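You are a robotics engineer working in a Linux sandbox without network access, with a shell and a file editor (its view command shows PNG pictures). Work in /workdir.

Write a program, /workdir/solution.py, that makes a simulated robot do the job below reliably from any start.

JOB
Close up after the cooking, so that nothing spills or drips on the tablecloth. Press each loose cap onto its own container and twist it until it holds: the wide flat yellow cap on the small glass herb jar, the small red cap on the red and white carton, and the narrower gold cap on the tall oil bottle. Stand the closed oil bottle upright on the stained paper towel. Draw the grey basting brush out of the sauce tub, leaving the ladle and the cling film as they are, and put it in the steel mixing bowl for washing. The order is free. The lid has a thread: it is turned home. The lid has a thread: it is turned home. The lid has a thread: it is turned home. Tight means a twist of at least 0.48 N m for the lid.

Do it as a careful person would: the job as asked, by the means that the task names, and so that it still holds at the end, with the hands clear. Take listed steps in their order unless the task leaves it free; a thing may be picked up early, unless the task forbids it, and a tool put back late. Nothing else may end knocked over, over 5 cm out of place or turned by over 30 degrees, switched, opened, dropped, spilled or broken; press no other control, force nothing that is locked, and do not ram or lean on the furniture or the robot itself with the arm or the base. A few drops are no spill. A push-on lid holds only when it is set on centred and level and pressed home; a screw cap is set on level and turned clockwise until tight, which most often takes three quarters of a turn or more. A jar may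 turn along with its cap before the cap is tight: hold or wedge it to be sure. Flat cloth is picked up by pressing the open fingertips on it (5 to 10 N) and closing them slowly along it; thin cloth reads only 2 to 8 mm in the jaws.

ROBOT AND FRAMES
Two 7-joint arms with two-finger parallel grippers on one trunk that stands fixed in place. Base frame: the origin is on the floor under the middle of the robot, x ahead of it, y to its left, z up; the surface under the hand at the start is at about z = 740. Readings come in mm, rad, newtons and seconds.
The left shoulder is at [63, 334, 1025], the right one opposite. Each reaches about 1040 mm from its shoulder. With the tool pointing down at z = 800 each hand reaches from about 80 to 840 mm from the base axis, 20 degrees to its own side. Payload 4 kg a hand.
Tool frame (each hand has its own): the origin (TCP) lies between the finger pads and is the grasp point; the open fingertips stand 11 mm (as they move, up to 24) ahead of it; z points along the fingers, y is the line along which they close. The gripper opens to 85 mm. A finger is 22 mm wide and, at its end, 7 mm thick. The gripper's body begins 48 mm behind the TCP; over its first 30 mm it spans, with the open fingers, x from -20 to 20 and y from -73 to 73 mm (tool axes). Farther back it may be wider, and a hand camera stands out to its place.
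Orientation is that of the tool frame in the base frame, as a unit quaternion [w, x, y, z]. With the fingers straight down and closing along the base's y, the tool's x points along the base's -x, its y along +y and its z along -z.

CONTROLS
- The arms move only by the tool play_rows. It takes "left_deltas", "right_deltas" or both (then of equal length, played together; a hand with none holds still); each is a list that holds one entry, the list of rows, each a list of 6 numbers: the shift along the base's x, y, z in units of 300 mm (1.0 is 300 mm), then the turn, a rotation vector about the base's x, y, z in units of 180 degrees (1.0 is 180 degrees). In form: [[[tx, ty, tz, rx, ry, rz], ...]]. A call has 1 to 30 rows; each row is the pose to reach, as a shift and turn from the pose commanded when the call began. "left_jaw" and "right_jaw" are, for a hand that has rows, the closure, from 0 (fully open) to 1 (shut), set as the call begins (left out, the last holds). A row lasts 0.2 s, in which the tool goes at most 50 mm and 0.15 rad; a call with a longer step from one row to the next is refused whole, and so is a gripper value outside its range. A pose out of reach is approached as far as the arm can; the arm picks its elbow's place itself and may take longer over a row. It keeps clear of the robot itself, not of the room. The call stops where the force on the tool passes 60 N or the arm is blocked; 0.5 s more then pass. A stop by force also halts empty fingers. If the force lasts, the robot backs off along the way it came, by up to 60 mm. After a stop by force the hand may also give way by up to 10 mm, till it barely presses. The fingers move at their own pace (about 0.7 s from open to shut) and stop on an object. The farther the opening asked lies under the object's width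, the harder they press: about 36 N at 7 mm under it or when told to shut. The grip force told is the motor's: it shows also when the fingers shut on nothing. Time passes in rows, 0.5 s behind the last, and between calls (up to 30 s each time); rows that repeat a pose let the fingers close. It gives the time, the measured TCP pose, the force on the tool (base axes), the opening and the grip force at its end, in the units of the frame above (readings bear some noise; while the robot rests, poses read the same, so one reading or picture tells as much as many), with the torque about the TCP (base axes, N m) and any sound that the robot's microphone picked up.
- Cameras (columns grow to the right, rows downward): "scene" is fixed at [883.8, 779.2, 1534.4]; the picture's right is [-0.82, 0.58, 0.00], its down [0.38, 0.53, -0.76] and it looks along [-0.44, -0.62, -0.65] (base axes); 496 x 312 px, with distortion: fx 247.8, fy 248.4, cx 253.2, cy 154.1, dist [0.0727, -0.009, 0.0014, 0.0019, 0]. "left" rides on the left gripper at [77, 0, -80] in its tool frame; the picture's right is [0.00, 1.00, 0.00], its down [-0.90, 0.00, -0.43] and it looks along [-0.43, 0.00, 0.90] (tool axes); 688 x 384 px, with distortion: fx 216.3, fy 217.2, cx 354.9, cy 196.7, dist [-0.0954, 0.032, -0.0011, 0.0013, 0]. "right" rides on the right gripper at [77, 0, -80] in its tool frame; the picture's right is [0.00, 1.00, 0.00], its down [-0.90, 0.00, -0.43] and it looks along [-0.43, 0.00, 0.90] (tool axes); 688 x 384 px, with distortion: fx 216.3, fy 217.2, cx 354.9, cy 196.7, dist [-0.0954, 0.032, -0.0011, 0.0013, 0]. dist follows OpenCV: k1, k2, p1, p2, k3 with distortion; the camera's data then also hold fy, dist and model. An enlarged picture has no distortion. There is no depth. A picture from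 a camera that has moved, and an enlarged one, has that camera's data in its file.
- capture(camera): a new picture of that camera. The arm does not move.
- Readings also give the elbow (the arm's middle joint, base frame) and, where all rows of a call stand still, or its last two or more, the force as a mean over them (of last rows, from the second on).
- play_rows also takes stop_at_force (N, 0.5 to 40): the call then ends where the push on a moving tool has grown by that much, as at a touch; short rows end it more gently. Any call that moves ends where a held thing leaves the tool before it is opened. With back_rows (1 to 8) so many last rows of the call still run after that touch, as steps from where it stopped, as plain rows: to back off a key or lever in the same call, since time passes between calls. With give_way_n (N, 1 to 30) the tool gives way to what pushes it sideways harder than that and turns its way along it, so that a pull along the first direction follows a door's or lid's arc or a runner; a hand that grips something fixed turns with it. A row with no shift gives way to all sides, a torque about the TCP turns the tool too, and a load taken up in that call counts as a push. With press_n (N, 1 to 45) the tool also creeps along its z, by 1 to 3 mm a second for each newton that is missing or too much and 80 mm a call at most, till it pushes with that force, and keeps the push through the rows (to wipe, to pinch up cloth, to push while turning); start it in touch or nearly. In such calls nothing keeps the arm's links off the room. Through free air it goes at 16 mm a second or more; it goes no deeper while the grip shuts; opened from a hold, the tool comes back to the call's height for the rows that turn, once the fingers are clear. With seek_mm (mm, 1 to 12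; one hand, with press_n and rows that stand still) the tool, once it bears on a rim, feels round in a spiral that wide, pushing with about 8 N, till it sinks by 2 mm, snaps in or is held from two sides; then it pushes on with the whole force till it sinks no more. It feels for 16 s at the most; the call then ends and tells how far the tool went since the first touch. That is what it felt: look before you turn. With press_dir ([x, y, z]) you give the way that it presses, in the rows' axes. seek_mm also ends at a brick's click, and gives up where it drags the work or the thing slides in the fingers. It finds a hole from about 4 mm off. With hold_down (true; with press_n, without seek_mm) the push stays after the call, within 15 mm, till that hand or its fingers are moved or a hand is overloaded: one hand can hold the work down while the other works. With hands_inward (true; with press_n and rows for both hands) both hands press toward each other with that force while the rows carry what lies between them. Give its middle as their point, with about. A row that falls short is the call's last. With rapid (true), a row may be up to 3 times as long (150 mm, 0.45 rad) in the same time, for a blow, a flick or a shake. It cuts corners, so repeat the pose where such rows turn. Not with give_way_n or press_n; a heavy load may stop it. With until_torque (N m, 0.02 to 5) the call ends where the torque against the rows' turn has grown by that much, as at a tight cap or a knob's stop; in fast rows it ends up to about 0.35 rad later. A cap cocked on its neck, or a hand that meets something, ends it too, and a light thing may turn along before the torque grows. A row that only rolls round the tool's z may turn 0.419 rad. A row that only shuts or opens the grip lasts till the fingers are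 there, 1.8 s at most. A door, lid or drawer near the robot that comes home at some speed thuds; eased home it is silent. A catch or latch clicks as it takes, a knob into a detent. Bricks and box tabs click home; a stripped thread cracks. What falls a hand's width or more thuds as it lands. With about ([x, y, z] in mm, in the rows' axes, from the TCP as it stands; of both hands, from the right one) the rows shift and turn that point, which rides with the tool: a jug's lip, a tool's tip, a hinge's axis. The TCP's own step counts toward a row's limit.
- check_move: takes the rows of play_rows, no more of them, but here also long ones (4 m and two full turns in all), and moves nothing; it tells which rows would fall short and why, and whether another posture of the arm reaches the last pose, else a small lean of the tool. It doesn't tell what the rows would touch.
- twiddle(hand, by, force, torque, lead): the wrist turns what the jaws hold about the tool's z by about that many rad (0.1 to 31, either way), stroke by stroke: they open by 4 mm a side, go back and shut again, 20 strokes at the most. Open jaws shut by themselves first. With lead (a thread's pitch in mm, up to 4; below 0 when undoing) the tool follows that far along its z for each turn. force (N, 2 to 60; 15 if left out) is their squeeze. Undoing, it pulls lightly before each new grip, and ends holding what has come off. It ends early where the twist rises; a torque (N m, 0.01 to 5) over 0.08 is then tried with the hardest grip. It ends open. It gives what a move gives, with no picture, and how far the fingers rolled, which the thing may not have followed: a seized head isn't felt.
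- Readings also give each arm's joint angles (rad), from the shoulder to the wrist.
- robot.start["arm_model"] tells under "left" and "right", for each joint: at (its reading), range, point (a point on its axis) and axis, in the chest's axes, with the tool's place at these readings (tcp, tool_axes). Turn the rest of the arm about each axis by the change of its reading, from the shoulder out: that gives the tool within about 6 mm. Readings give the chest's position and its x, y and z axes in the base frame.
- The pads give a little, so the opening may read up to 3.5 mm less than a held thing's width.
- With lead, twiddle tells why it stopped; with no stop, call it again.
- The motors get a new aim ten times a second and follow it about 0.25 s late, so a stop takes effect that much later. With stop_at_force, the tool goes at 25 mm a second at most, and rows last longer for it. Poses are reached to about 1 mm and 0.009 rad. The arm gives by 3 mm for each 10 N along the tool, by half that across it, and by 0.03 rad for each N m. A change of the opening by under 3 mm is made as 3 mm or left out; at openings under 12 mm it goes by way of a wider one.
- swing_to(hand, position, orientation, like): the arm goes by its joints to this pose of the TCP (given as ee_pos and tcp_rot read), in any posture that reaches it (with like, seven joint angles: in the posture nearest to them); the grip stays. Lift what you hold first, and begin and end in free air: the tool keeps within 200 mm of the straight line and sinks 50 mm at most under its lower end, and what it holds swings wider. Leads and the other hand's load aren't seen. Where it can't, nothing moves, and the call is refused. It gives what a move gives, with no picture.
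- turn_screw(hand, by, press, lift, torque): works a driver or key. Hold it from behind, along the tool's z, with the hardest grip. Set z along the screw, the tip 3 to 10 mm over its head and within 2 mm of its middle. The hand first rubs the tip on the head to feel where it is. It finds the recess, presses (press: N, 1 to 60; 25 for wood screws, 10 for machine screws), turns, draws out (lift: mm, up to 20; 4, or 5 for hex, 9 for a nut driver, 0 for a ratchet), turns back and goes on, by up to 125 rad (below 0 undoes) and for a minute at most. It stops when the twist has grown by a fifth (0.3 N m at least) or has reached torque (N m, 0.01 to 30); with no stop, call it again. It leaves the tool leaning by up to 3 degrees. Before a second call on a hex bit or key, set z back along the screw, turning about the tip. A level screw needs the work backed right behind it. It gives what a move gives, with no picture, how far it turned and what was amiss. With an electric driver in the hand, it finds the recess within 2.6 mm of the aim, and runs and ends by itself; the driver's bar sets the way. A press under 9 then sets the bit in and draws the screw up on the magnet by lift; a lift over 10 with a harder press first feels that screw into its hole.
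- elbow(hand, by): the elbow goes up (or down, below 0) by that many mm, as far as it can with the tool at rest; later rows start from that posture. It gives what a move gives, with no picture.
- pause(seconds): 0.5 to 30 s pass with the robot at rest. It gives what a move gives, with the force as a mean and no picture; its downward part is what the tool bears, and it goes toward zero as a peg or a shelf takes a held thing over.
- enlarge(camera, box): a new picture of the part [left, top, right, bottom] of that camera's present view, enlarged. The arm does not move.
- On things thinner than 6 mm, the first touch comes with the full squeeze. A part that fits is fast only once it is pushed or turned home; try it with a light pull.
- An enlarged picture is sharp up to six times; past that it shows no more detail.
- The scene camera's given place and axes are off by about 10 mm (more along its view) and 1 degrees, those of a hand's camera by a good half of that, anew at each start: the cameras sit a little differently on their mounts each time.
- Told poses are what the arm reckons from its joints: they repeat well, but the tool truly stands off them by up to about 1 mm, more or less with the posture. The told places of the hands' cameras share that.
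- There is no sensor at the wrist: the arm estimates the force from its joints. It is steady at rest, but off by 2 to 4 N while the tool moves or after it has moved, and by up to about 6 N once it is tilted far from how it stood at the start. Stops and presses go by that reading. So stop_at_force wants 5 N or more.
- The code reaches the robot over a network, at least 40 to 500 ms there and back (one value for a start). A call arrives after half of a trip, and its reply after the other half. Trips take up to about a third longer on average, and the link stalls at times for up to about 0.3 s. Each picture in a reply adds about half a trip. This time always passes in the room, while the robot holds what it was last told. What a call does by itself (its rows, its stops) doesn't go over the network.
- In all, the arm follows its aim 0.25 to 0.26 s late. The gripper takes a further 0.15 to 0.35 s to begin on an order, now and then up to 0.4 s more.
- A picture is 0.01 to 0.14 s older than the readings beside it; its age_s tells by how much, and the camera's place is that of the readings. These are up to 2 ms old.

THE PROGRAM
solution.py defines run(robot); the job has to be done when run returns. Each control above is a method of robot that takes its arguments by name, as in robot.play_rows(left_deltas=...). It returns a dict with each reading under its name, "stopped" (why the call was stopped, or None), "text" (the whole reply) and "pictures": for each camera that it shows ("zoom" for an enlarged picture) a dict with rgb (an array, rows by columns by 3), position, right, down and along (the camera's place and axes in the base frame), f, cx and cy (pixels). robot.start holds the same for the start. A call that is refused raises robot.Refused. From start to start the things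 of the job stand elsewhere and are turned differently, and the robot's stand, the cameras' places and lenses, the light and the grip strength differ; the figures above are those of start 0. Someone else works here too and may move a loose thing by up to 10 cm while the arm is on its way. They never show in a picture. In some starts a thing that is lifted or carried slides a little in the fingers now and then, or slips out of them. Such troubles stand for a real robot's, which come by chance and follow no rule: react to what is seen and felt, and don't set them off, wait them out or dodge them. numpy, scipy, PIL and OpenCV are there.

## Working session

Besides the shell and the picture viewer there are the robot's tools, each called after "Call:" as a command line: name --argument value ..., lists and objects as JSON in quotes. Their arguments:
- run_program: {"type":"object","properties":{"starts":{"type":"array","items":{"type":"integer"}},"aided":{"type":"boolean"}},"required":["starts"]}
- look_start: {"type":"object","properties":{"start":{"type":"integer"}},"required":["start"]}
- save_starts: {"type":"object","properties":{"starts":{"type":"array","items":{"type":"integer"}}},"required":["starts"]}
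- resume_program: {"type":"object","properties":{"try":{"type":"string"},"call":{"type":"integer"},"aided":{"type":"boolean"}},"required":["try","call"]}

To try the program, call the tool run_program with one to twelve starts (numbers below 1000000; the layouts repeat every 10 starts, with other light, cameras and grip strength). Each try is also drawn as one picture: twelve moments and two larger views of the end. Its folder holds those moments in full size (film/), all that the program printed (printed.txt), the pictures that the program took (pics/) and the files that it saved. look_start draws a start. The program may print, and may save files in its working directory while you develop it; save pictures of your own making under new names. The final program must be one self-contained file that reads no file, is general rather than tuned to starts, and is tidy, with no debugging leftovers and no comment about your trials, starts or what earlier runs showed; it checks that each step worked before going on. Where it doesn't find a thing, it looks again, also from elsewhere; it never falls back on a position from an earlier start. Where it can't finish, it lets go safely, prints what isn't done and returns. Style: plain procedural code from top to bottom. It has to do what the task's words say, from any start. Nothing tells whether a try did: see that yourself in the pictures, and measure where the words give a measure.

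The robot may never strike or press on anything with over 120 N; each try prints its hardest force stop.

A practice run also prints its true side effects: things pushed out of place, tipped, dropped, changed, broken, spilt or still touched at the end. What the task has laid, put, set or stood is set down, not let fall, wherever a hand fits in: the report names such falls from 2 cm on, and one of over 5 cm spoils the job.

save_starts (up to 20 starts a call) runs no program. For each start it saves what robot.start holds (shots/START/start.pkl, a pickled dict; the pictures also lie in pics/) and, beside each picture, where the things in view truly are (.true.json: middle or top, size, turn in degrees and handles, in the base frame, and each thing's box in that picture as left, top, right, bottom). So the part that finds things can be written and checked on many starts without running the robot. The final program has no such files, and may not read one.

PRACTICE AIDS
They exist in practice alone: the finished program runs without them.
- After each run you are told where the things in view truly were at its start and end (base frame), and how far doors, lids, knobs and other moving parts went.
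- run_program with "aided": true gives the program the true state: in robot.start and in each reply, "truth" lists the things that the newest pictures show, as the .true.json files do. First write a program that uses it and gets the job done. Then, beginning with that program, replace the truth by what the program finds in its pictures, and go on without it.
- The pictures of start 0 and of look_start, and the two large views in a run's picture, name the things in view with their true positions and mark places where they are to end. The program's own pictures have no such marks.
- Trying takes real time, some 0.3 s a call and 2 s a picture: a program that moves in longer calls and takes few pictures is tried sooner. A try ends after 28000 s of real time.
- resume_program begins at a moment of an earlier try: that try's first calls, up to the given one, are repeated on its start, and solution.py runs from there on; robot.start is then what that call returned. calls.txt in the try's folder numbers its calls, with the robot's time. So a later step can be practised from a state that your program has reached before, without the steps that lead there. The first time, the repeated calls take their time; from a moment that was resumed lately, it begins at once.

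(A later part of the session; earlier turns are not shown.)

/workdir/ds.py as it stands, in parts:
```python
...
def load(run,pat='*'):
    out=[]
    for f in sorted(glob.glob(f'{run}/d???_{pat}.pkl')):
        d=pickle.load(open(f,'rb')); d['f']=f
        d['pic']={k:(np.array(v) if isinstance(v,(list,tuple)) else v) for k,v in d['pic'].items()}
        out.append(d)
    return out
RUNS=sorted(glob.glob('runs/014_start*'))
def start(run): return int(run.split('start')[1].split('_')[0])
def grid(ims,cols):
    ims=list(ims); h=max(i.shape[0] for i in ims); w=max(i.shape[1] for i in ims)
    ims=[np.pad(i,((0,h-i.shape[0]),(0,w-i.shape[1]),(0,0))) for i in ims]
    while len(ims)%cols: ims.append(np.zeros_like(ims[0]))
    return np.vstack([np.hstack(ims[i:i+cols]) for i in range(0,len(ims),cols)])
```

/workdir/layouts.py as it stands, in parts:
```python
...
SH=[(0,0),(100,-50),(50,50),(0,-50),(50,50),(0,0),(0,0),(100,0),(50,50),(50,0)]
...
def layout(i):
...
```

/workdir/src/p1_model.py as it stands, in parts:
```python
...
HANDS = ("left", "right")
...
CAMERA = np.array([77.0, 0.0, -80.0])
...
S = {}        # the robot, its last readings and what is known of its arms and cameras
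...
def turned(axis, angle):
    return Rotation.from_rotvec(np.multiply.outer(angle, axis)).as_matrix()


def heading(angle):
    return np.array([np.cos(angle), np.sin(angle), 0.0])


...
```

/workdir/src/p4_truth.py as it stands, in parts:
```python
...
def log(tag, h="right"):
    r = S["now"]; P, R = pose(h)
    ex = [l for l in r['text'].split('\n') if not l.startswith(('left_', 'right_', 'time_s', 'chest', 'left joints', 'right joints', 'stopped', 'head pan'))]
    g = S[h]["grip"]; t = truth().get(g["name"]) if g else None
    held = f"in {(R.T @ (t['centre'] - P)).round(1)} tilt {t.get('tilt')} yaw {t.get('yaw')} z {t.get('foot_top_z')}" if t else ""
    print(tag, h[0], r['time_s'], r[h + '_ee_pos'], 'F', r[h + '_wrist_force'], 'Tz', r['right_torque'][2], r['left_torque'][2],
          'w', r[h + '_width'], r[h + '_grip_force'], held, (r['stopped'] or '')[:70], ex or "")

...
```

```bash
cd /workdir && cat src/p5_steps.py
```

```text
# ---------------------------------------------------------------- taking and letting go

def take(hand, name, grip):
    """Close the fingers on a thing by the planned way."""
    set_jaws(hand, grip["opening"])
    go(hand, grip["before"], grip["rot"], grip["q"])
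    S[hand]["grip"] = dict(grip, name=name)
    back = grip["before"] - grip["pos"]
    near = grip["pos"] + back * (25 if name in CAPS else 55) / np.linalg.norm(back)
    move(hand, near, grip["rot"])
    move(hand, grip["pos"], grip["rot"], stop_at_force=12)
    settle(hand, grip["pos"], grip["rot"])
    got = set_jaws(hand, grip["width"] - 5 if name == "carton" else 0)
    log("took " + name, hand)
    if abs(got - grip["width"]) > grip.get("slack", 4.5):
        raise Trouble(f"the {name} is not in the fingers")
    S[hand]["grip"]["held"] = got


def take_from_above(name):
    grip = plan_top_grip(name, GRIP_ROOM - 2)
    locate(name, grip and grip["yaw"])
    grip = plan_top_grip(name, GRIP_ROOM - 2)
    if grip is None:
        raise Trouble(f"no room to grip the {name}")
    take("right", name, grip)
    return grip


def still_held(hand):
    grip = S[hand]["grip"]
    return grip is not None and abs(width(hand) - grip.get("held", -OPEN)) < 6


def lower(hand, pos, rot, margin=20.0):
    """Bring what the hand carries down until it bears, about where the tool is at that pose."""
    if pose(hand)[0][2] > pos[2] + margin:
        move(hand, pos + margin * UP, rot, pace=25)
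    travel(hand, [pos - margin * UP], [rot], pace=3, stop_at_force=7)
    log("lowered", hand)
    S[hand]["load"] = NOTHING


def release(hand):
    """Open the fingers and draw them away as they came."""
    grip, S[hand]["grip"], S[hand]["load"] = S[hand]["grip"], None, NOTHING
    if grip is not None:
        set_jaws(hand, grip["opening"])
        pos, rot = pose(hand)
        back = grip["before"] - grip["pos"]
        back = rot @ grip["rot"].T @ back if back[:2].any() else back
        for share in (1, 0.6, 0.25):
            clear = pos + share * back + (1 - share) * 130 * UP
            if follow(hand, joints(hand), [(pos + clear) / 2, clear], rot) is not None:
                break
        move(hand, clear, pace=25)


def let_go():
    """Set down whatever the hands carry and bring them clear."""
    for hand in HANDS[::-1]:
        grip = S[hand]["grip"]
        if still_held(hand) and len(S[hand]["load"]):
            if grip["name"] in CAP_OF:
                lower(hand, np.r_[pose(hand)[0][:2], grip["pos"][2]], pose(hand)[1])
            else:
                move(hand, pose(hand)[0] + 60 * UP, stop_at_force=20)
                continue
        release(hand)
    for hand in HANDS:
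        grip = S[hand]["grip"]
        if still_held(hand):
            go(hand, grip["before"], grip["rot"], grip["q"])
            lower(hand, grip["pos"], grip["rot"])
        release(hand)
        park(hand)


# ---------------------------------------------------------------- containers

def carry(hand, name, goal, spins):
    """Lift a gripped container, carry it low over the table and stand it down."""
    route = plan_carry(hand, joints(hand), name, TOP_GRIPS[name][0] if hand == "right" else 62, goal, spins, LIFTS)
    if route is None:
        raise Trouble(f"no way to carry the {name}")
    S[hand]["load"] = np.array([[0.0, 0.0, 0.0, 20.0]])
    stopped = travel(hand, route["tcps"][:1], route["tools"][:1], pace=12)
    log("lifted %s %d" % (name, route["lift"]), hand)
    stopped = stopped or travel(hand, route["tcps"][1:], route["tools"][1:], pace=30)
    log("carried " + name, hand)
    if stopped or not still_held(hand):
        raise Trouble(f"carrying the {name}: {stopped or 'it has slipped'}")
    lower(hand, route["tcps"][-1] - route["lift"] * UP, route["tools"][-1])
    THINGS[name] = [goal[0], goal[1], THINGS[name][2] + route["spin"]]
    release(hand)


def shift(name, place):
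    """Move a container along the table with the right hand."""
    take_from_above(name)
    carry("right", name, place, [wrapped(place[2] - THINGS[name][2], np.pi) if name == "carton" else 0.0])
    locate(name)


def make_room(name):
    """Move containers aside until the cap can be gripped and its container held; returns the hold."""
    cap = CAP_OF[name]
    for _ in range(5):
        hold = (cap not in THINGS or plan_top_grip(cap, GRIP_ROOM)) and plan_hold(name, HOLD_ROOM)
        room = None if hold else plan_room(name)
        if room is None:
            break
        print("room", room)
        S["homes"].setdefault(room[0], THINGS[room[0]])
        shift(*room)
    hold = hold or plan_hold(name, HOLD_ROOM - 4)
    if not hold:
        raise Trouble(f"no room to work on the {name}")
    return hold


def put_back():
    """Return the jar and the carton to where they stood, if they were moved aside."""
    for name, home in reversed(list(S["homes"].items())):
        away = np.subtract(THINGS[name], home)
        if name != "bottle" and (np.hypot(*away[:2]) > 30 or abs(wrapped(away[2], np.pi)) > 0.25):
            shift(name, home)


def stand_bottle():
    if not still_held("left"):
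        locate("bottle")
        take("left", "bottle", make_room("bottle"))
    park("right")
    along = pose("left")[1][:, 2]
    carry("left", "bottle", THINGS["towel"], np.radians([-90, -110, -70, -130]) - np.arctan2(along[1], along[0]))
    locate("bottle", np.pi, "left")


# ---------------------------------------------------------------- caps

def roll(angle, pace, **options):
    """Turn the right hand clockwise about the upright."""
    count = int(abs(angle) / pace) + 1
    return play("right", [[0, 0, 0, 0, 0, -angle * (k + 1) / count / np.pi] for k in range(count)], **options)


def on_rim(name):
    """Where the right TCP is when the foot of the cap that it holds is level with the container's rim."""
    diameter, tips = TOP_GRIPS[CAP_OF[name]]
    return at(THINGS[name], RIM_HEIGHT[name] + tips + tip_length(diameter))


def depth_on(name):
    return on_rim(name)[2] - pose("right")[0][2]


def fetch_cap(name, hold):
    """Pick the cap up and lower it onto its container; returns the hold for the container as it now stands."""
    cap = CAP_OF[name]
    grip = take_from_above(cap)
    reference = cap_picture(cap)
    del THINGS[cap]
    S["right"]["load"] = np.array([[0.0, 0.0, 15.0, 21.0]])
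    move("right", grip["pos"] + 40 * UP)
    log("lifted " + cap)
    locate(name, hold["twist"]["yaw"])
    log("hovered")
    if not still_held("right") or cap_has_slid(cap, reference):
        raise Trouble(f"the {cap} has slipped in the fingers")
    hold = plan_hold(name, HOLD_ROOM - 4)
    if hold is None:
        raise Trouble(f"no room to hold the {name}")
    z = hold["rot"][:, 2]
    print(f"hold {name} az{np.degrees(np.arctan2(z[1], z[0])):.0f} dip{np.degrees(np.arcsin(-z[2])):.0f} {'up' if hold['rot'][2, 0] > 0 else 'dn'} z{hold['pos'][2] - 740:.0f} w{hold['width']:.0f} st{hold['twist']['stroke']:.1f} used {hold['twist']['used']:.1f} yaw {hold['twist']['yaw']:.2f}", THINGS[name])
    rot, pos = from_above(hold["twist"]["yaw"]), on_rim(name)
    go("right", pos + 40 * UP, rot, inverse("right", pos + 40 * UP, rot, hold["twist"]["q"])[0][0])
    move("right", pos + 3 * UP, rot, pace=15)
    settle("right", pos + 3 * UP, rot)
    log("over")
    travel("right", [pos - 18 * UP], [rot], pace=2, stop_at_force=7)
    log("touch %.1f" % depth_on(name))
    if cap_has_slid(cap, reference):
        raise Trouble(f"the {cap} has slipped in the fingers")
    return hold


def seat_cap(name):
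    """Press the cap down over the neck, feeling for it if it rests on the rim."""
    play("right", np.zeros((4, 6)), press_n=10)
    log("press %.1f" % depth_on(name))
    if depth_on(name) < 2.5:
        play("right", np.zeros((2, 6)), press_n=10, seek_mm=5)
        log("seek %.1f" % depth_on(name))
    if depth_on(name) < 2.5:
        raise Trouble(f"the cap does not go over the neck of the {name}")


def twist_home(name, twist):
    """Turn the cap clockwise, stroke by stroke, until the holding hand feels that it is tight."""
    diameter = CAPS[CAP_OF[name]][0]
    rest, used, total, slow, felt = S["now"]["left_torque"][2], twist["used"], 0.0, 0, []
    S["right"]["load"] = NOTHING
    while total < 4 * np.pi and slow < 14:
        if twist["stroke"] - used < 0.1:
            set_jaws("right", diameter + 10)
            roll(-used, 0.3)
            rest, used = S["now"]["left_torque"][2], 0.0
            if abs(set_jaws("right", 0) - diameter) > 4.5:
                raise Trouble(f"the cap has come off the {name}")
        before = yaw_of(pose("right")[1])
        reply = roll(0.06, 0.031) if slow else roll(twist["stroke"] - used, 0.1, until_torque=0.35)
        step = wrapped(before - yaw_of(pose("right")[1]))
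        used, total = used + step, total + step
        felt.append(rest - S["now"]["left_torque"][2])
        log("twist %.2f depth %.1f felt %.2f" % (total, depth_on(name), felt[-1]))
        if felt[-1] > TIGHT:
            break
        slow = slow + 1 if reply["stopped"] or max(felt[-2:]) > 0.25 or slow == 1 else 0
    if max(felt) < 0.55:
        raise Trouble(f"the cap of the {name} does not come tight")


def close(name):
    hold = fetch_cap(name, make_room(name))
    take("left", name, hold)
    log("held")
    enlarge("left", at(THINGS[name], RIM_HEIGHT[name]), 80, "side " + name)
    seat_cap(name)
    twist_home(name, hold["twist"])
    S["closed"].append(name)
    enlarge("left", at(THINGS[name], RIM_HEIGHT[name]), 80, "closed " + name)
    release("right")
    locate(name)
    if name != "bottle":
        release("left")
        park("left")


# ---------------------------------------------------------------- brush

def brush_spheres(neck, along):
    return np.array([(*(neck + along * d), 20 if d < 10 else 10) for d in range(-70, 180, 20)])


def plan_brush_grip(hand, lean):
    """A grip from above on the neck of the brush's head, or None."""
    neck, yaw = S["brush"]
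    for turn in sorted((0, np.pi), key=lambda turn: -np.cos(yaw + turn - yaw_of(pose(hand)[1]))):
        rot = turned(heading(yaw + np.pi / 2), lean) @ from_above(yaw + turn)
        pos = neck - rot[:, 2] * (tip_length(24) - 5 + 11 * np.tan(lean))
        q = free_posture(hand, pos + 130 * UP, rot)
        way = None if q is None else follow(hand, q, [pos + 60 * UP, pos], rot)
        if way is not None and np.abs(way[:, 6]).max() < 2.8 and \
                gap_to_prisms(arm_spheres(hand, way, 50), prisms(THINGS)).min() > 4:
            return {"pos": pos, "before": pos + 130 * UP, "rot": rot, "q": q, "width": 25.0, "opening": 50.0, "slack": 12}
    return None


def lift_brush(hand, grip):
    """Pick the brush up; returns its neck and its axes in the tool frame."""
    neck, yaw = S["brush"]
    take(hand, "brush", grip)
    spheres = brush_spheres(neck, heading(yaw))
    S[hand]["load"] = np.c_[(spheres[:, :3] - grip["pos"]) @ grip["rot"], spheres[:, 3]]
    capture(hand, "brushgripped")
    move(hand, grip["pos"] + 30 * UP, pace=8)
    move(hand, grip["before"], pace=25)
    log("lifted brush", hand)
    capture(hand, "brushlifted")
    if not still_held(hand):
        raise Trouble("the brush has slipped")
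    return grip["rot"].T @ (neck - grip["pos"]), grip["rot"].T @ turned(UP, yaw)


def lay_brush(hand, held, places):
    """Lay the brush down at the first of the places (neck, yaw, slope) that the hand can serve."""
    for neck, yaw, slope in places:
        rot = turned(UP, yaw) @ turned([0, 1, 0], -slope) @ held[1].T
        pos = neck - rot @ held[0]
        q = free_posture(hand, pos + 145 * UP, rot)
        way = None if q is None else follow(hand, q, [pos + 60 * UP, pos], rot)
        if way is not None and np.abs(way[:, 6]).max() < 2.8 and \
                gap_to_prisms(arm_spheres(hand, way, 50), prisms(set(THINGS) - {"bowl"})).min() > 15:
            break
    else:
        raise Trouble("no room to lay the brush down")
    print("lay", neck, yaw)
    go(hand, pos + 145 * UP, rot, q)
    log("over", hand)
    capture(hand, "brushover")
    if not still_held(hand):
        raise Trouble("the brush has slipped")
    lower(hand, pos, rot, 25)
    release(hand)
    log("laid", hand); print(truth()["brush"])
    S["brush"] = (neck, yaw)


def move_brush():
    """The left hand brings the brush to the stained towel, where the right hand can reach it."""
    if not (plan_brush_grip("right", 0.3) or plan_brush_grip("right", 0.0)):
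        locate_brush("left")
        grip = plan_brush_grip("left", 0.0)
        if grip is None:
            raise Trouble("the brush is out of reach")
        middle = at(THINGS["towel"], 9) + [-15, -20, 0]
        lay_brush("left", lift_brush("left", grip), [(middle - 45 * heading(yaw), yaw, 0.0) for yaw in (-0.75, -2.4, 0.75)])
        park("left")
    locate_brush("right")
    grip = plan_brush_grip("right", 0.3) or plan_brush_grip("right", 0.0)
    if grip is None:
        raise Trouble("the brush is out of reach")
    yaws = sorted(np.radians(np.arange(-180, 180, 30)), key=lambda yaw: -np.cos(yaw + 1.0))
    lay_brush("right", lift_brush("right", grip), [(at(THINGS["bowl"], 62) + 28 * heading(yaw), yaw, 0.58) for yaw in yaws])
    hover("right", at(THINGS["bowl"], 110), yaw_of(pose("right")[1]), (280, 360)); capture("right", "inbowl")


LIFTS = (7, 32, 150)
TIGHT = 0.8


def run(robot):
    S.update(robot=robot, now=robot.start, lens={hand: robot.start["pictures"][hand] for hand in HANDS},
             edge=250.0, middle=0.0, closed=[], homes={})
    load_arms(robot.start)
    truth()
    jobs = [("the brush is not in the bowl", move_brush, ()), ("the jar is not closed", close, ("jar",)),
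            ("the carton is not closed", close, ("carton",)), ("the bottle is not closed", close, ("bottle",)),
            ("the bottle is not on the towel", stand_bottle, ()), ("what was moved aside is not back", put_back, ())]
    seen, undone = False, []
    for lack, job, arguments in jobs:
        for _ in range(3):
            try:
                if not seen:
                    survey()
                seen = True
                job(*arguments)
                break
            except (Trouble, robot.Refused) as trouble:
                print("Trouble:", trouble)
                seen = False
                let_go()
        else:
            undone.append(lack)
    let_go()
    survey()
    print("Not done: " + "; ".join(undone) if undone else "Done.")
```

```bash
cd /workdir && cat src/data.py ds.py show.py layouts.py; ls runs | tail -30; ls runs/014_start20
```

```text
def note(*a): pass
def run(robot):
    S.update(robot=robot, now=robot.start, lens={hand: robot.start["pictures"][hand] for hand in HANDS}, edge=250.0, middle=0.0, closed=[], homes={})
    load_arms(robot.start); truth()
    SHAPES["slab"] = [(500, 1000, 0, 300)]; THINGS["slab"] = [700, 0, 0]
    for hand in HANDS:
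        for p in LOOKOUTS[hand][::-1]:
            go(hand, np.array(p, float), from_above(np.pi, 0.3)); capture(hand, "survey" + hand)
    del THINGS["slab"]
    dx, dy = np.array(tpos("towel")[:2]) - (358, 238)
    S.update(edge=215 + dx, middle=dy)
    for n, y in zip(CAPS, (20, -80, -200)):
        TR.setdefault(n, {"centre": [330 + dx, y + dy, 0]})
    for n in list(CAPS) + list(CAP_OF) + ["towel", "bowl"]: THINGS[n] = tpos(n)
    true_brush()
    jit = lambda: np.r_[RANDOM.normal(0, 3, 2), 0]
    for hand in HANDS:
        point = at(THINGS["yellow cap"], 18)
        for height, yaw in ((400, 1.57), (200, 1.57), (200, -1.57), (400, -1.57)):
            hover(hand, point + jit(), np.pi + yaw, (height, height + 60, height + 160)); enlarge(hand, point, 120, "calib" + hand)
        if hand == "left":
            neck, yaw = S["brush"]
            for k in (-60, 60):
                hover(hand, neck + heading(yaw + np.pi / 2) * k, np.pi, (260, 340)); enlarge(hand, neck, 240, "brushzleft")
            park(hand)
    for n in list(CAPS)[1:] + list(CAP_OF):
        p = at(THINGS[n], CAPS[n][1] if n in CAPS else RIM_HEIGHT[n])
        hover("right", p + jit(), RANDOM.uniform(1.5, 4.7)); enlarge("right", p, 130, n)
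    hover("right", at(THINGS["bowl"], 110), np.pi, (280, 360)); capture("right", "bowl")
    for n in THINGS:
        if np.hypot(*np.subtract(tpos(n), THINGS[n])[:2]) > 5: print("MOVED", n, THINGS[n], tpos(n))
import pickle,glob,numpy as np,cv2
from layouts import layout
def load(run,pat='*'):
    out=[]
    for f in sorted(glob.glob(f'{run}/d???_{pat}.pkl')):
        d=pickle.load(open(f,'rb')); d['f']=f
        d['pic']={k:(np.array(v) if isinstance(v,(list,tuple)) else v) for k,v in d['pic'].items()}
        out.append(d)
    return out
RUNS=sorted(glob.glob('runs/014_start*'))
def start(run): return int(run.split('start')[1].split('_')[0])
def grid(ims,cols):
    ims=list(ims); h=max(i.shape[0] for i in ims); w=max(i.shape[1] for i in ims)
    ims=[np.pad(i,((0,h-i.shape[0]),(0,w-i.shape[1]),(0,0))) for i in ims]
    while len(ims)%cols: ims.append(np.zeros_like(ims[0]))
    return np.vstack([np.hstack(ims[i:i+cols]) for i in range(0,len(ims),cols)])
import sys,pickle,glob,cv2,numpy as np
out,cols,w=sys.argv[1],int(sys.argv[2]),int(sys.argv[3])
ims=[]
for f in sys.argv[4:]:
    d=pickle.load(open(f,'rb')); im=np.ascontiguousarray(np.asarray(d['pic']['rgb'])[...,::-1]).astype(np.uint8)
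    im=cv2.resize(im,(w,int(im.shape[0]*w/im.shape[1])),interpolation=cv2.INTER_AREA)
    cv2.putText(im,f.split('/')[-1][:-4],(4,14),0,.45,(0,255,255),1); ims.append(im)
h=max(i.shape[0] for i in ims)
ims=[np.pad(i,((0,h-i.shape[0]),(0,0),(0,0))) for i in ims]
while len(ims)%cols: ims.append(np.zeros_like(ims[0]))
cv2.imwrite(out,np.vstack([np.hstack(ims[i:i+cols]) for i in range(0,len(ims),cols)]))
import numpy as np
SH=[(0,0),(100,-50),(50,50),(0,-50),(50,50),(0,0),(0,0),(100,0),(50,50),(50,0)]
LAY=[((337,-285,-173),(419,-215,0),(244,-149),(313,-490)),((508,-356,-141),(519,-216,-134),(368,-206),(419,-608)),((441,-223,-81),(373,-86,-9),(316,14),(357,-475)),((268,-439,-24),(390,-132,-89),(248,-180),(348,-651)),((370,-230,86),(308,-64,167),(444,-62),(392,-478)),((286,-297,-30),(404,-38,-120),(248,-51),(315,-559)),((334,-276,14),(271,-173,-79),(388,-91),(353,-538)),((526,-240,-84),(349,-287,-158),(530,-122),(428,-612)),((435,-233,-164),(460,-90,0),(319,-84),(385,-477)),((377,-314,20),(460,-140,0),(378,-140),(397,-516))]
def base(dx,dy): return {'yellow cap':[330+dx,20+dy,0],'red cap':[330+dx,-80+dy,0],'gold cap':[330+dx,-200+dy,0],'towel':[358+dx,238+dy,0]}
def layout(i):
    if i<10:
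        b,c,j,w=LAY[i]; T=base(*SH[i])
        T.update(bottle=[b[0],b[1],np.radians(b[2])],carton=[c[0],c[1],np.radians(c[2])],jar=[*j,0],bowl=[*w,0]); return T
    import m
    rg=np.random.default_rng(i); dx,dy=rg.choice([0,50,100]),rg.choice([-50,0,50])
    while True:
        T=base(dx,dy); ok=True
        for n,xr,yr,r in (('bowl',(300,350),(-600,-490),115),('bottle',(265,430),(-390,-240),38),('carton',(248,420),(-290,-30),0),('jar',(244,430),(-200,-30),22)):
            p=[rg.uniform(*xr)+dx,rg.uniform(*yr)+dy,rg.uniform(-3.14,3.14)]
            sp=[[p[0],p[1],745,r]] if r else [[p[0]+k*15*np.cos(p[2]),p[1]+k*15*np.sin(p[2]),745,25] for k in(-1,1)]
            sh=[tuple(T[k])+m.SHAPES[k][0][:3]+(500,) for k in T if k in m.SHAPES]
            if m.gap_to_prisms(np.array([sp],float),sh)[0]<16: ok=False;break
            T[n]=p
        if ok: return T
002_start0
003_start0
004_start0
005_start0
006_start0
007_start0
008_start0
009_start0
010_start0
011_start7
012_start7
013_start0
013_start14
013_start8
014_start20
014_start21
014_start22
014_start23
014_start24
014_start25
014_start26
014_start27
014_start28
014_start29
014_start31
014_start33
calls.txt
d001_surveyleft.pkl
d002_surveyleft.pkl
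d003_surveyright.pkl
d004_surveyright.pkl
d005_surveyright.pkl
d006_calibleft.pkl
d007_calibleft.pkl
d008_calibleft.pkl
d009_calibleft.pkl
d010_brushzleft.pkl
d011_brushzleft.pkl
d012_calibright.pkl
d013_calibright.pkl
d014_calibright.pkl
d015_calibright.pkl
d016_redcap.pkl
d017_goldcap.pkl
d018_jar.pkl
d019_carton.pkl
d020_bottle.pkl
d021_bowl.pkl
film
film.png
pics
printed.txt
solution.py
```

```bash
cd /workdir && python3 show.py v/a.png 3 660 runs/014_start20/d00[1-5]* runs/014_start20/d021* runs/014_start21/d00[1-5]* runs/014_start21/d021* && python3 - <<'E'
import pickle
d=pickle.load(open('runs/014_start20/d003_surveyright.pkl','rb'))
print({k:(v if k!='rgb' else v.shape) for k,v in d['pic'].items()})
for k,v in d['truth'].items(): print(k,v)
d=pickle.load(open('runs/014_start20/d016_redcap.pkl','rb'))
print({k:(v if k!='rgb' else v.shape) for k,v in d['pic'].items()})
E
```

```text
{'position': array([ 370.4,  -39. , 1278.1]), 'right': array([ 9.0e-04, -1.0e+00,  2.8e-03]), 'down': array([-9.896e-01, -4.000e-04,  1.438e-01]), 'along': array([-0.1438, -0.0029, -0.9896]), 'f': 216.3, 'cx': 354.9, 'cy': 196.7, 'fy': 217.2, 'dist': array([-0.0954,  0.032 , -0.0011,  0.0013,  0.    ]), 'model': 'radial', 'age_s': 0.048, 'rgb': (384, 688, 3)}
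jar {'name': 'spice jar', 'centre': [244.0, -149.0, 790.0], 'size': [43.0, 43.0, 100.0], 'yaw': -22.0, 'tilt': 0, 'foot_top_z': [740.0, 840.0]}
carton {'name': 'passata carton', 'centre': [419.0, -215.0, 806.0], 'size': [75.0, 47.0, 133.0], 'yaw': 0.0, 'tilt': 0, 'foot_top_z': [740.0, 873.0]}
bottle {'name': 'olive oil bottle', 'centre': [337.0, -285.0, 884.0], 'size': [62.0, 62.0, 288.0], 'yaw': -173.0, 'tilt': 0, 'foot_top_z': [740.0, 1028.0]}
towel {'name': 'stained paper towel', 'centre': [358.0, 238.0, 741.0], 'corners': [[482.0, 353.0, 740.0], [230.0, 351.0, 740.0], [233.0, 123.0, 740.0], [483.0, 125.0, 741.0]], 'top_z': 749.0, 'own_corners': [[233.0, 123.0, 740.0], [483.0, 125.0, 741.0], [482.0, 353.0, 740.0], [230.0, 351.0, 740.0]], 'lies_open': 1.0}
brush {'name': 'basting brush', 'centre': [639.0, 443.0, 837.0], 'size': [270.0, 41.0, 18.0], 'yaw': -11.0, 'tilt': 3, 'foot_top_z': [821.0, 853.0]}
bowl {'name': 'steel mixing bowl', 'centre': [313.0, -490.0, 795.0], 'size': [229.0, 225.0, 110.0], 'yaw': 4.0, 'tilt': 0, 'foot_top_z': [740.0, 850.0]}
gold cap {'name': 'lid', 'centre': [330.0, -200.0, 750.0], 'size': [33.0, 33.0, 20.0], 'yaw': 0.0, 'tilt': 0, 'foot_top_z': [740.0, 760.0]}
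yellow cap {'name': 'lid', 'centre': [330.0, 20.0, 749.0], 'size': [39.0, 39.0, 18.0], 'yaw': 0.0, 'tilt': 0, 'foot_top_z': [740.0, 758.0]}
red cap {'name': 'lid', 'centre': [330.0, -80.0, 745.0], 'size': [27.0, 27.0, 11.0], 'yaw': 0.0, 'tilt': 0, 'foot_top_z': [740.0, 751.0]}
{'position': array([328.9, -79.8, 949.4]), 'right': array([-0.6317, -0.7751,  0.0035]), 'down': array([-0.6979,  0.5707,  0.4327]), 'along': array([-0.3374,  0.2711, -0.9015]), 'f': 493.3, 'cx': 352.3, 'cy': 440.4, 'age_s': 0.026, 'rgb': (382, 688, 3)}
```

View /workdir/v/a.png

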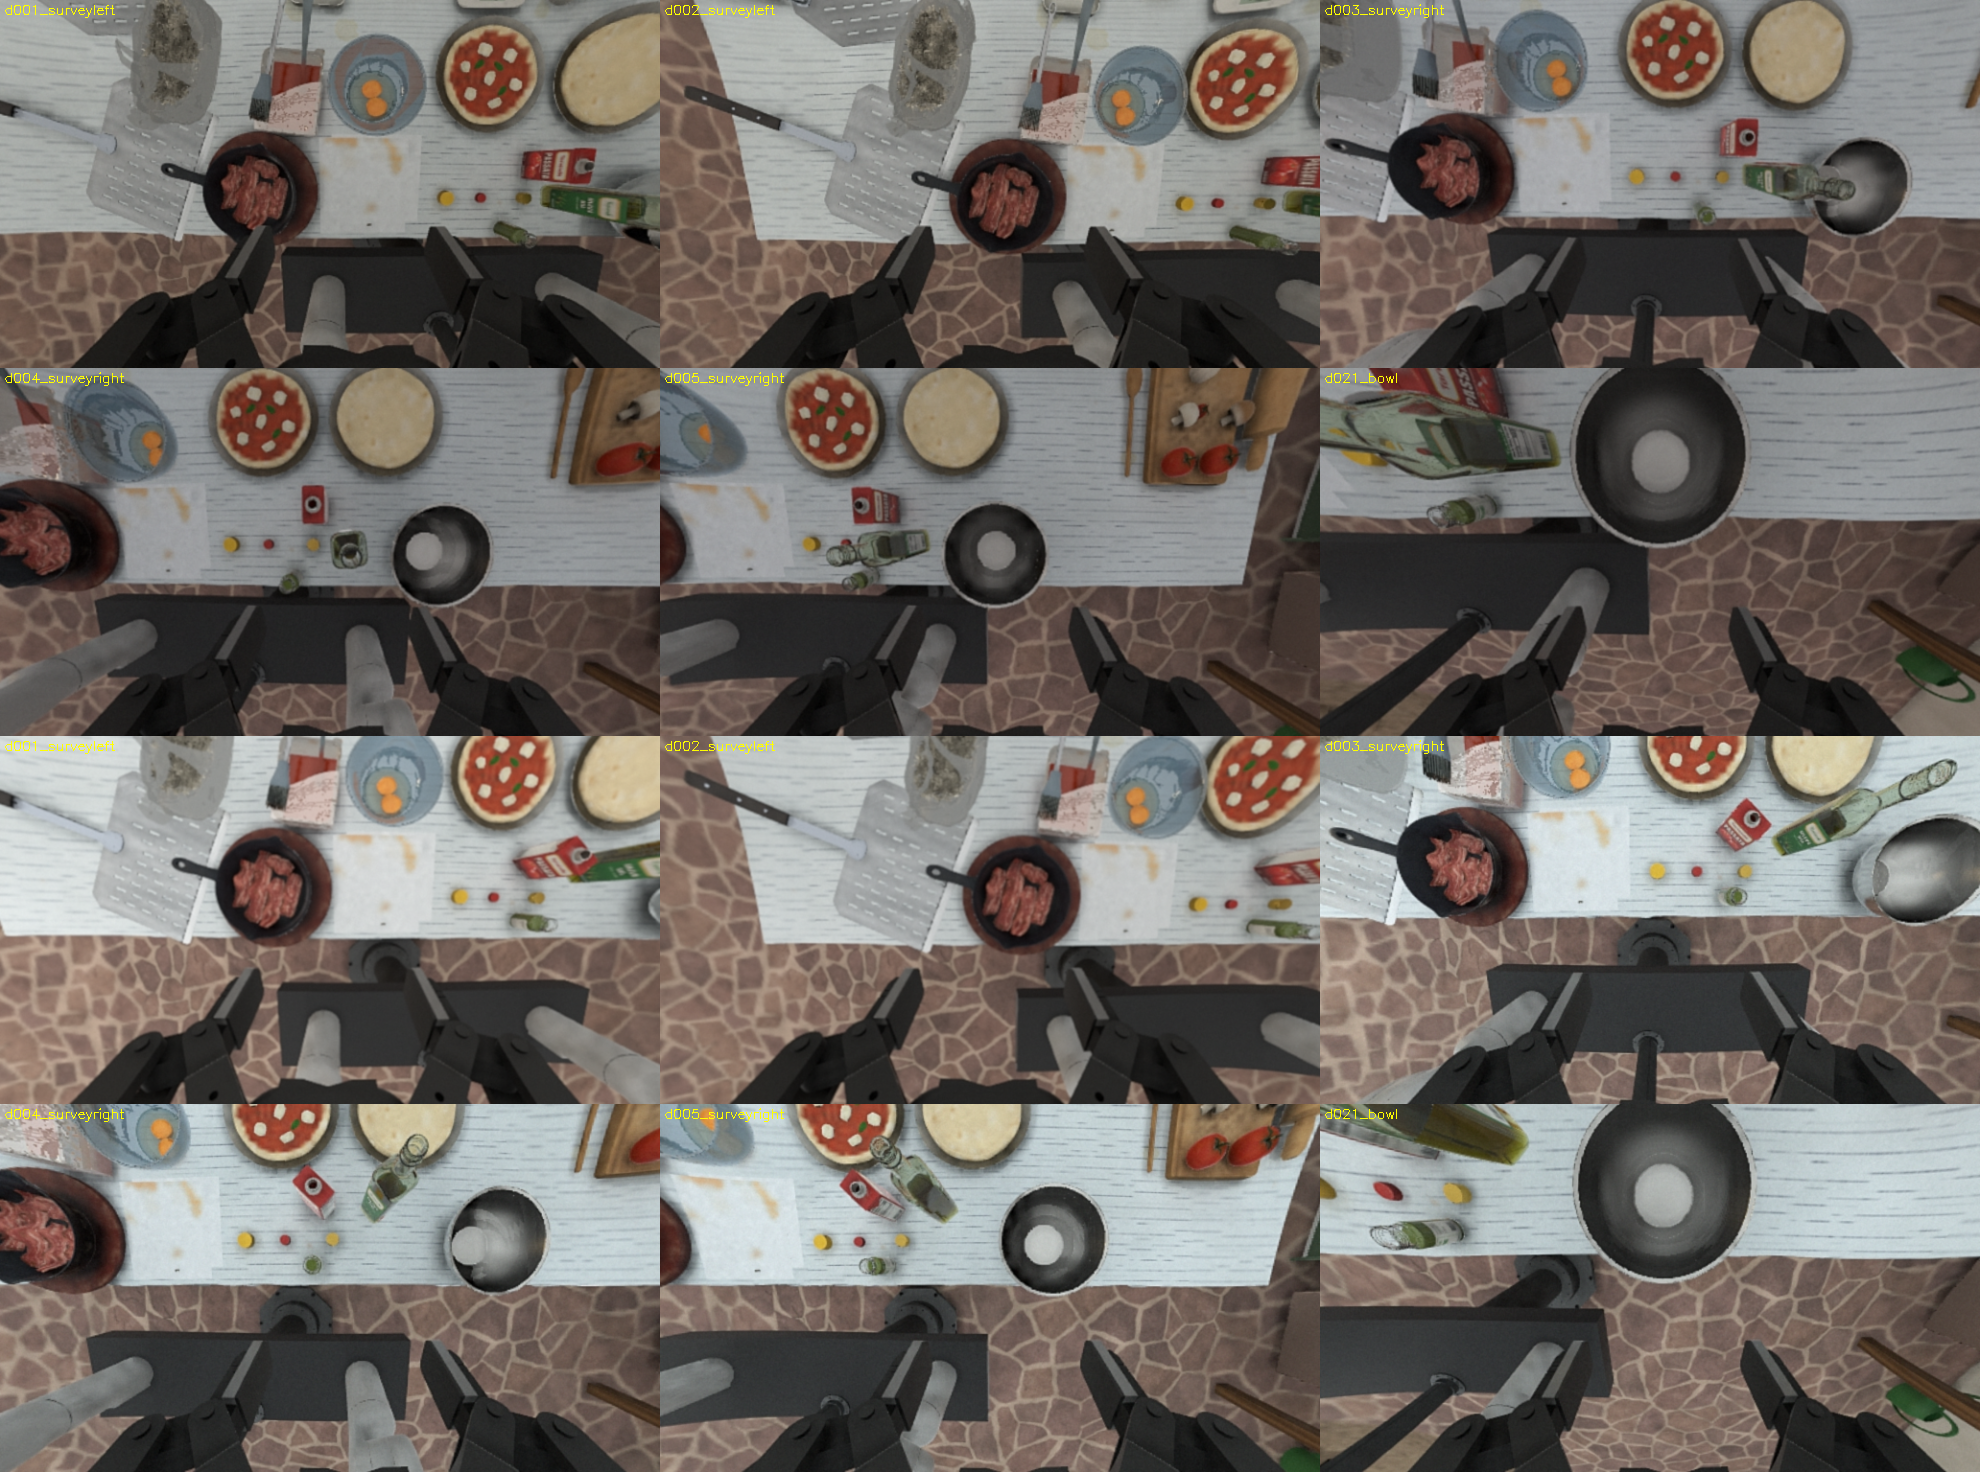

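```bash
cd /workdir && cat > src/p4_see.py <<'E'


# ---------------------------------------------------------------- pictures

def lens_pose(picture):
    """Place and axes (right, down, along) of the camera, with its mount's measured error taken out."""
    axes = np.array([picture["right"], picture["down"], picture["along"]], float).T
    error = S[picture["hand"]]["camera"]
    return picture["position"] + axes @ error[:3], axes @ turned(error[3:], 1.0)


def project(picture, points):
    place, axes = lens_pose(picture)
    seen = (np.asarray(points, float) - place) @ axes
    x, y = (seen[..., k] / np.maximum(seen[..., 2], 1.0) for k in range(2))
    if picture.get("dist") is not None:
        k1, k2, p1, p2, _ = picture["dist"]
        r2 = np.minimum(x * x + y * y, 4.0)
        gain = 1 + k1 * r2 + k2 * r2 * r2
        x, y = x * gain + 2 * p1 * x * y + p2 * (r2 + 2 * x * x), y * gain + p1 * (r2 + 2 * y * y) + 2 * p2 * x * y
    return np.stack([picture["cx"] + picture["f"] * x, picture["cy"] + picture.get("fy", picture["f"]) * y], -1)


def on_level(picture, pixels, z):
    """Where the rays through pixels of an enlarged picture meet a level plane."""
    place, axes = lens_pose(picture)
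    rays = np.c_[(pixels - [picture["cx"], picture["cy"]]) / picture["f"], np.ones(len(pixels))] @ axes.T
    return place + rays * ((z - place[2]) / rays[:, 2])[:, None]


def developed(picture, hand):
    """The picture with its colours as shares of the tablecloth's white."""
    rgb = np.asarray(picture["rgb"], np.float32)
    least = cv2.blur(rgb, (5, 5)).min(2)
    low, high = np.percentile(least, (80, 96))
    return dict(picture, hand=hand, rgb=rgb / np.median(rgb[(least >= low) & (least <= high)], axis=0))


def colours(picture, points):
    """The colours that a picture shows at a grid of points; NaN outside it."""
    pixels = project(picture, points).astype(np.float32)
    return cv2.remap(picture["rgb"], pixels, None, cv2.INTER_LINEAR, borderValue=(np.nan,) * 3)


def level_grid(xs, ys, z):
    return np.stack(np.broadcast_arrays(xs[:, None], ys[None], z), -1)


def tints(rgb):
    """Redness, yellowness and brightness."""
    red, green, blue = np.log(np.moveaxis(rgb, -1, 0) + 0.05)
    return red - green, green - blue, rgb.mean(-1)
E
cat > vb.py <<'E'
import sys,os
exec(open('src/p1_model.py').read()); 
for f in ('p2_plan','p3_move','p4_see'): exec(open(f'src/{f}.py').read())
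import ds,pickle,glob
from layouts import layout,SH
for h in HANDS: S[h]={'camera':np.zeros(6)}
def dev(d):
    t=d['f'].split('_')[-1]
    h=min(HANDS,key=lambda h:np.linalg.norm(d['pose'][h][0]+d['pose'][h][1]@CAMERA-d['pic']['position']))
    return developed(d['pic'],h)
def u8(rgb): return np.ascontiguousarray(np.clip(np.nan_to_num(rgb)*210,0,255).astype(np.uint8)[...,::-1])
E
cat > t1.py <<'E'
from vb import *
rows=[]
for r in ds.RUNS[:12]:
    T=layout(ds.start(r)%10); ims=[]
    P=[dev(d) for d in ds.load(r,'surveyright')]
    for n,h in (('yellow cap',18),('red cap',11),('gold cap',20),('jar',70),('carton',121),('bottle',120)):
        for p in P:
            g=level_grid(T[n][0]-np.arange(-50,50,1.),T[n][1]-np.arange(-50,50,1.),740.+h)
            c=colours(p,g); ims.append(u8(c))
    rows+=ims
cv2.imwrite('v/a.png',ds.grid(rows,18))
E
python3 t1.py
```

```text
(no output)
```

View /workdir/v/a.png

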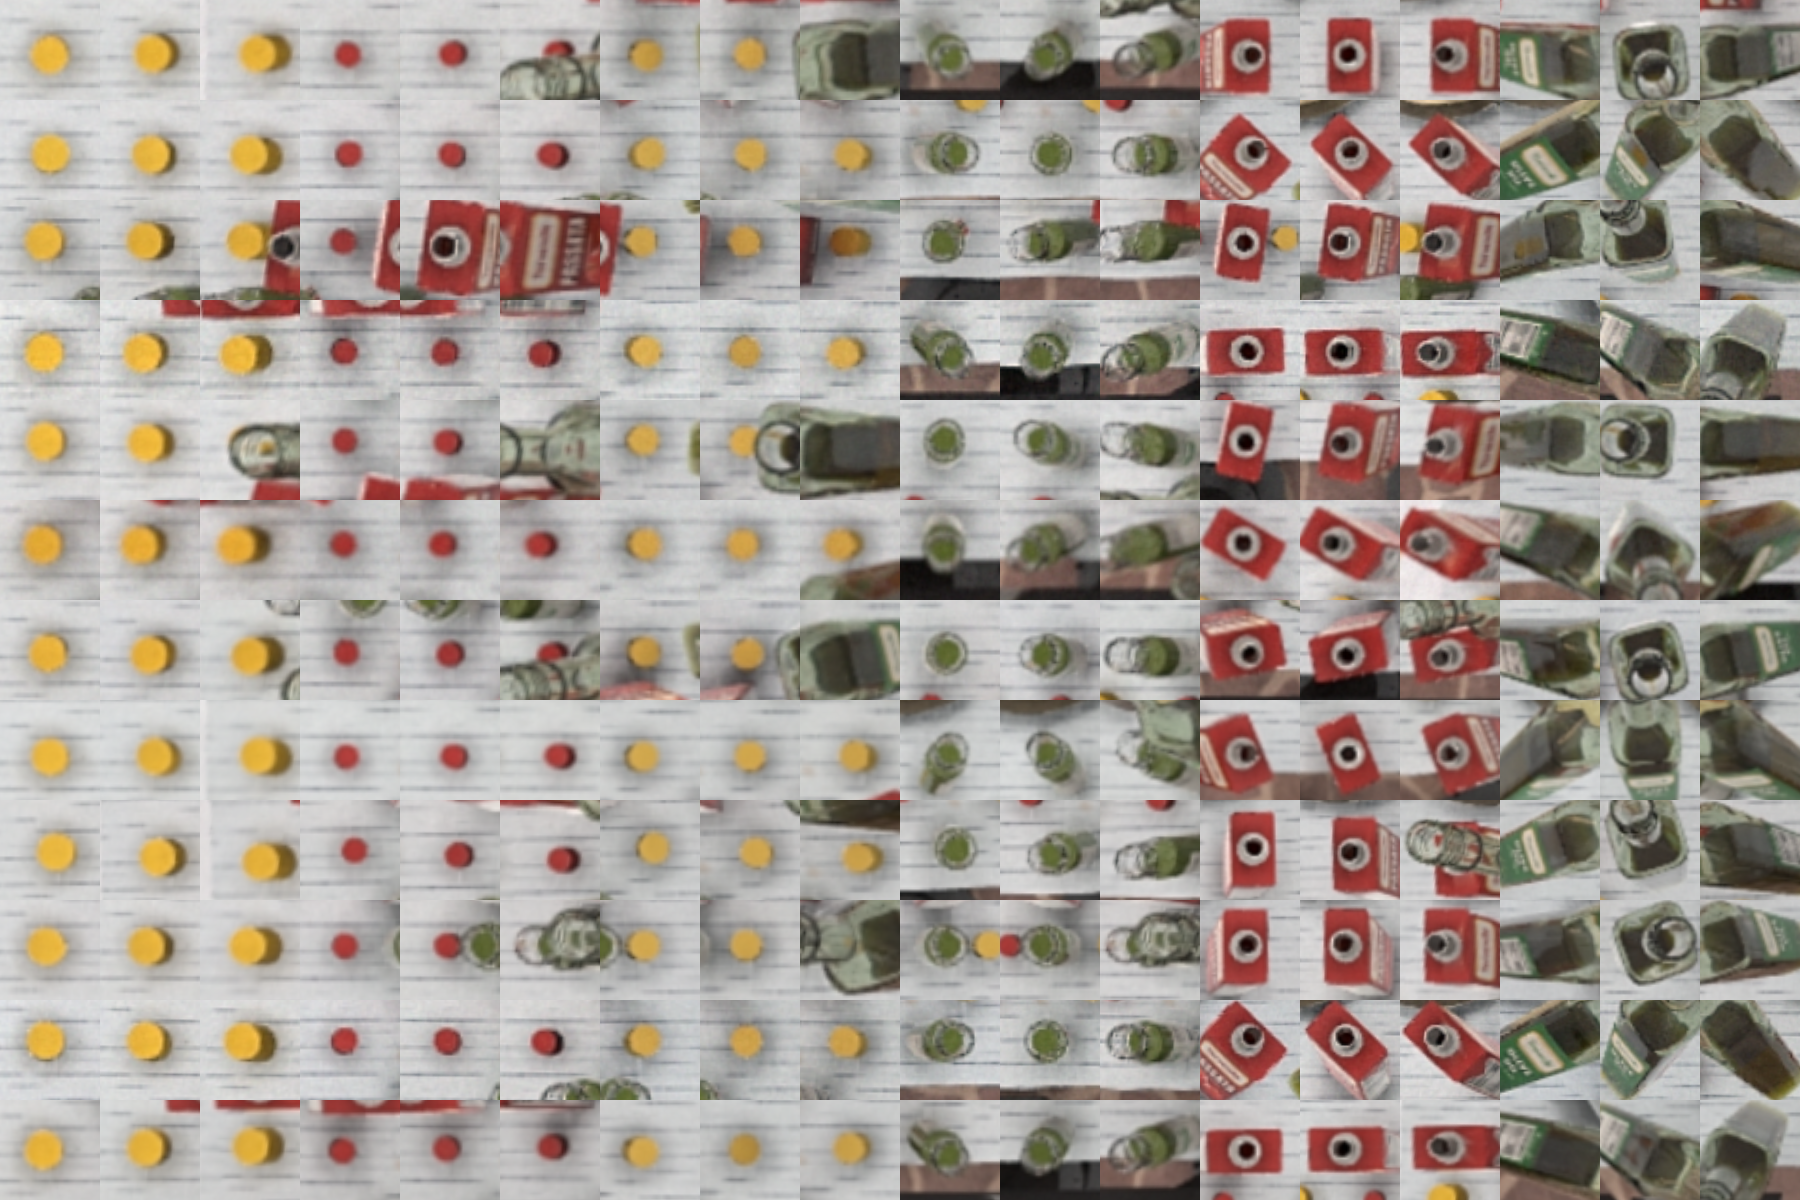

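```bash
cd /workdir && cat > t1.py <<'E'
from vb import *
st={}
for r in ds.RUNS[:12]:
    T=layout(ds.start(r)%10)
    P=[dev(d) for d in ds.load(r,'surveyright')]
    for n,k,h,o in (('yellow cap','y',18,0),('red cap','r',11,0),('gold cap','g',20,0),('jar','jar',68,0),('carton','carton',121,26),('bottle','b40',40,0),('bottle','b100',100,0),('bottle','b170',170,0),('bottle','b240',240,0),('towel','towel',0,0),('bowl','bowl',110,90)):
        for p in P:
            c0=np.array(T[n][:2])+o*heading(T[n][2])[:2]
            g=level_grid(c0[0]-np.arange(-4,5,1.),c0[1]-np.arange(-4,5,1.),740.+h)
            c=np.median(colours(p,g).reshape(-1,3),0); st.setdefault(k,[]).append(tints(c))
for k,v in st.items(): print(k,*[np.nanpercentile(np.array(v)[:,j],[5,20,50,80,95]).round(2) for j in range(3)])
ims=[]
for r in ds.RUNS[:3]:
    for p in [dev(d) for d in ds.load(r,'surveyright')][1:2]:
        g=level_grid(np.arange(750,150,-2.),np.arange(500,-800,-2.),740.)
        c=colours(p,g); a,b,l=tints(c)
        ims+=[u8(c),u8(np.stack([a*.7+.5]*3,-1)),u8(np.stack([b+.3]*3,-1))]
cv2.imwrite('v/a.png',ds.grid(ims,3))
E
python3 t1.py
```

```text
y [0.2  0.23 0.24 0.25 0.27] [0.83 0.97 0.99 1.02 1.04] [0.71 0.73 0.75 0.77 0.78]
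r [0.1  0.54 0.81 0.91 0.96] [0.   0.02 0.04 0.05 0.07] [0.38 0.41 0.45 0.49 0.65]
g [0.03 0.19 0.21 0.23 0.24] [0.14 0.59 0.68 0.7  0.72] [0.33 0.64 0.7  0.72 0.74]
jar [-0.09 -0.08 -0.06 -0.04 -0.03] [0.19 0.26 0.4  0.59 0.64] [0.38 0.4  0.42 0.47 0.5 ]
carton [0.69 0.86 0.9  0.95 1.  ] [0.01 0.03 0.05 0.05 0.07] [0.37 0.38 0.41 0.43 0.46]
b40 [-0.2  -0.06  0.04  0.06  0.09] [0.02 0.05 0.11 0.17 0.35] [0.22 0.31 0.51 0.67 0.87]
b100 [-0.09 -0.    0.02  0.07  0.11] [0.03 0.05 0.1  0.16 0.27] [0.24 0.32 0.39 0.51 0.66]
b170 [-0.    0.01  0.03  0.05  0.07] [0.08 0.13 0.17 0.23 0.29] [0.24 0.26 0.32 0.42 0.57]
b240 [-0.03 -0.02  0.01  0.06  0.08] [0.06 0.08 0.12 0.13 0.19] [0.23 0.42 0.5  0.61 0.73]
towel [0.   0.01 0.01 0.01 0.02] [-0.01 -0.01 -0.01 -0.   -0.  ] [1.06 1.08 1.09 1.13 1.14]
bowl [0.01 0.02 0.04 0.05 0.06] [0.01 0.01 0.03 0.04 0.05] [0.15 0.18 0.2  0.21 0.23]
```

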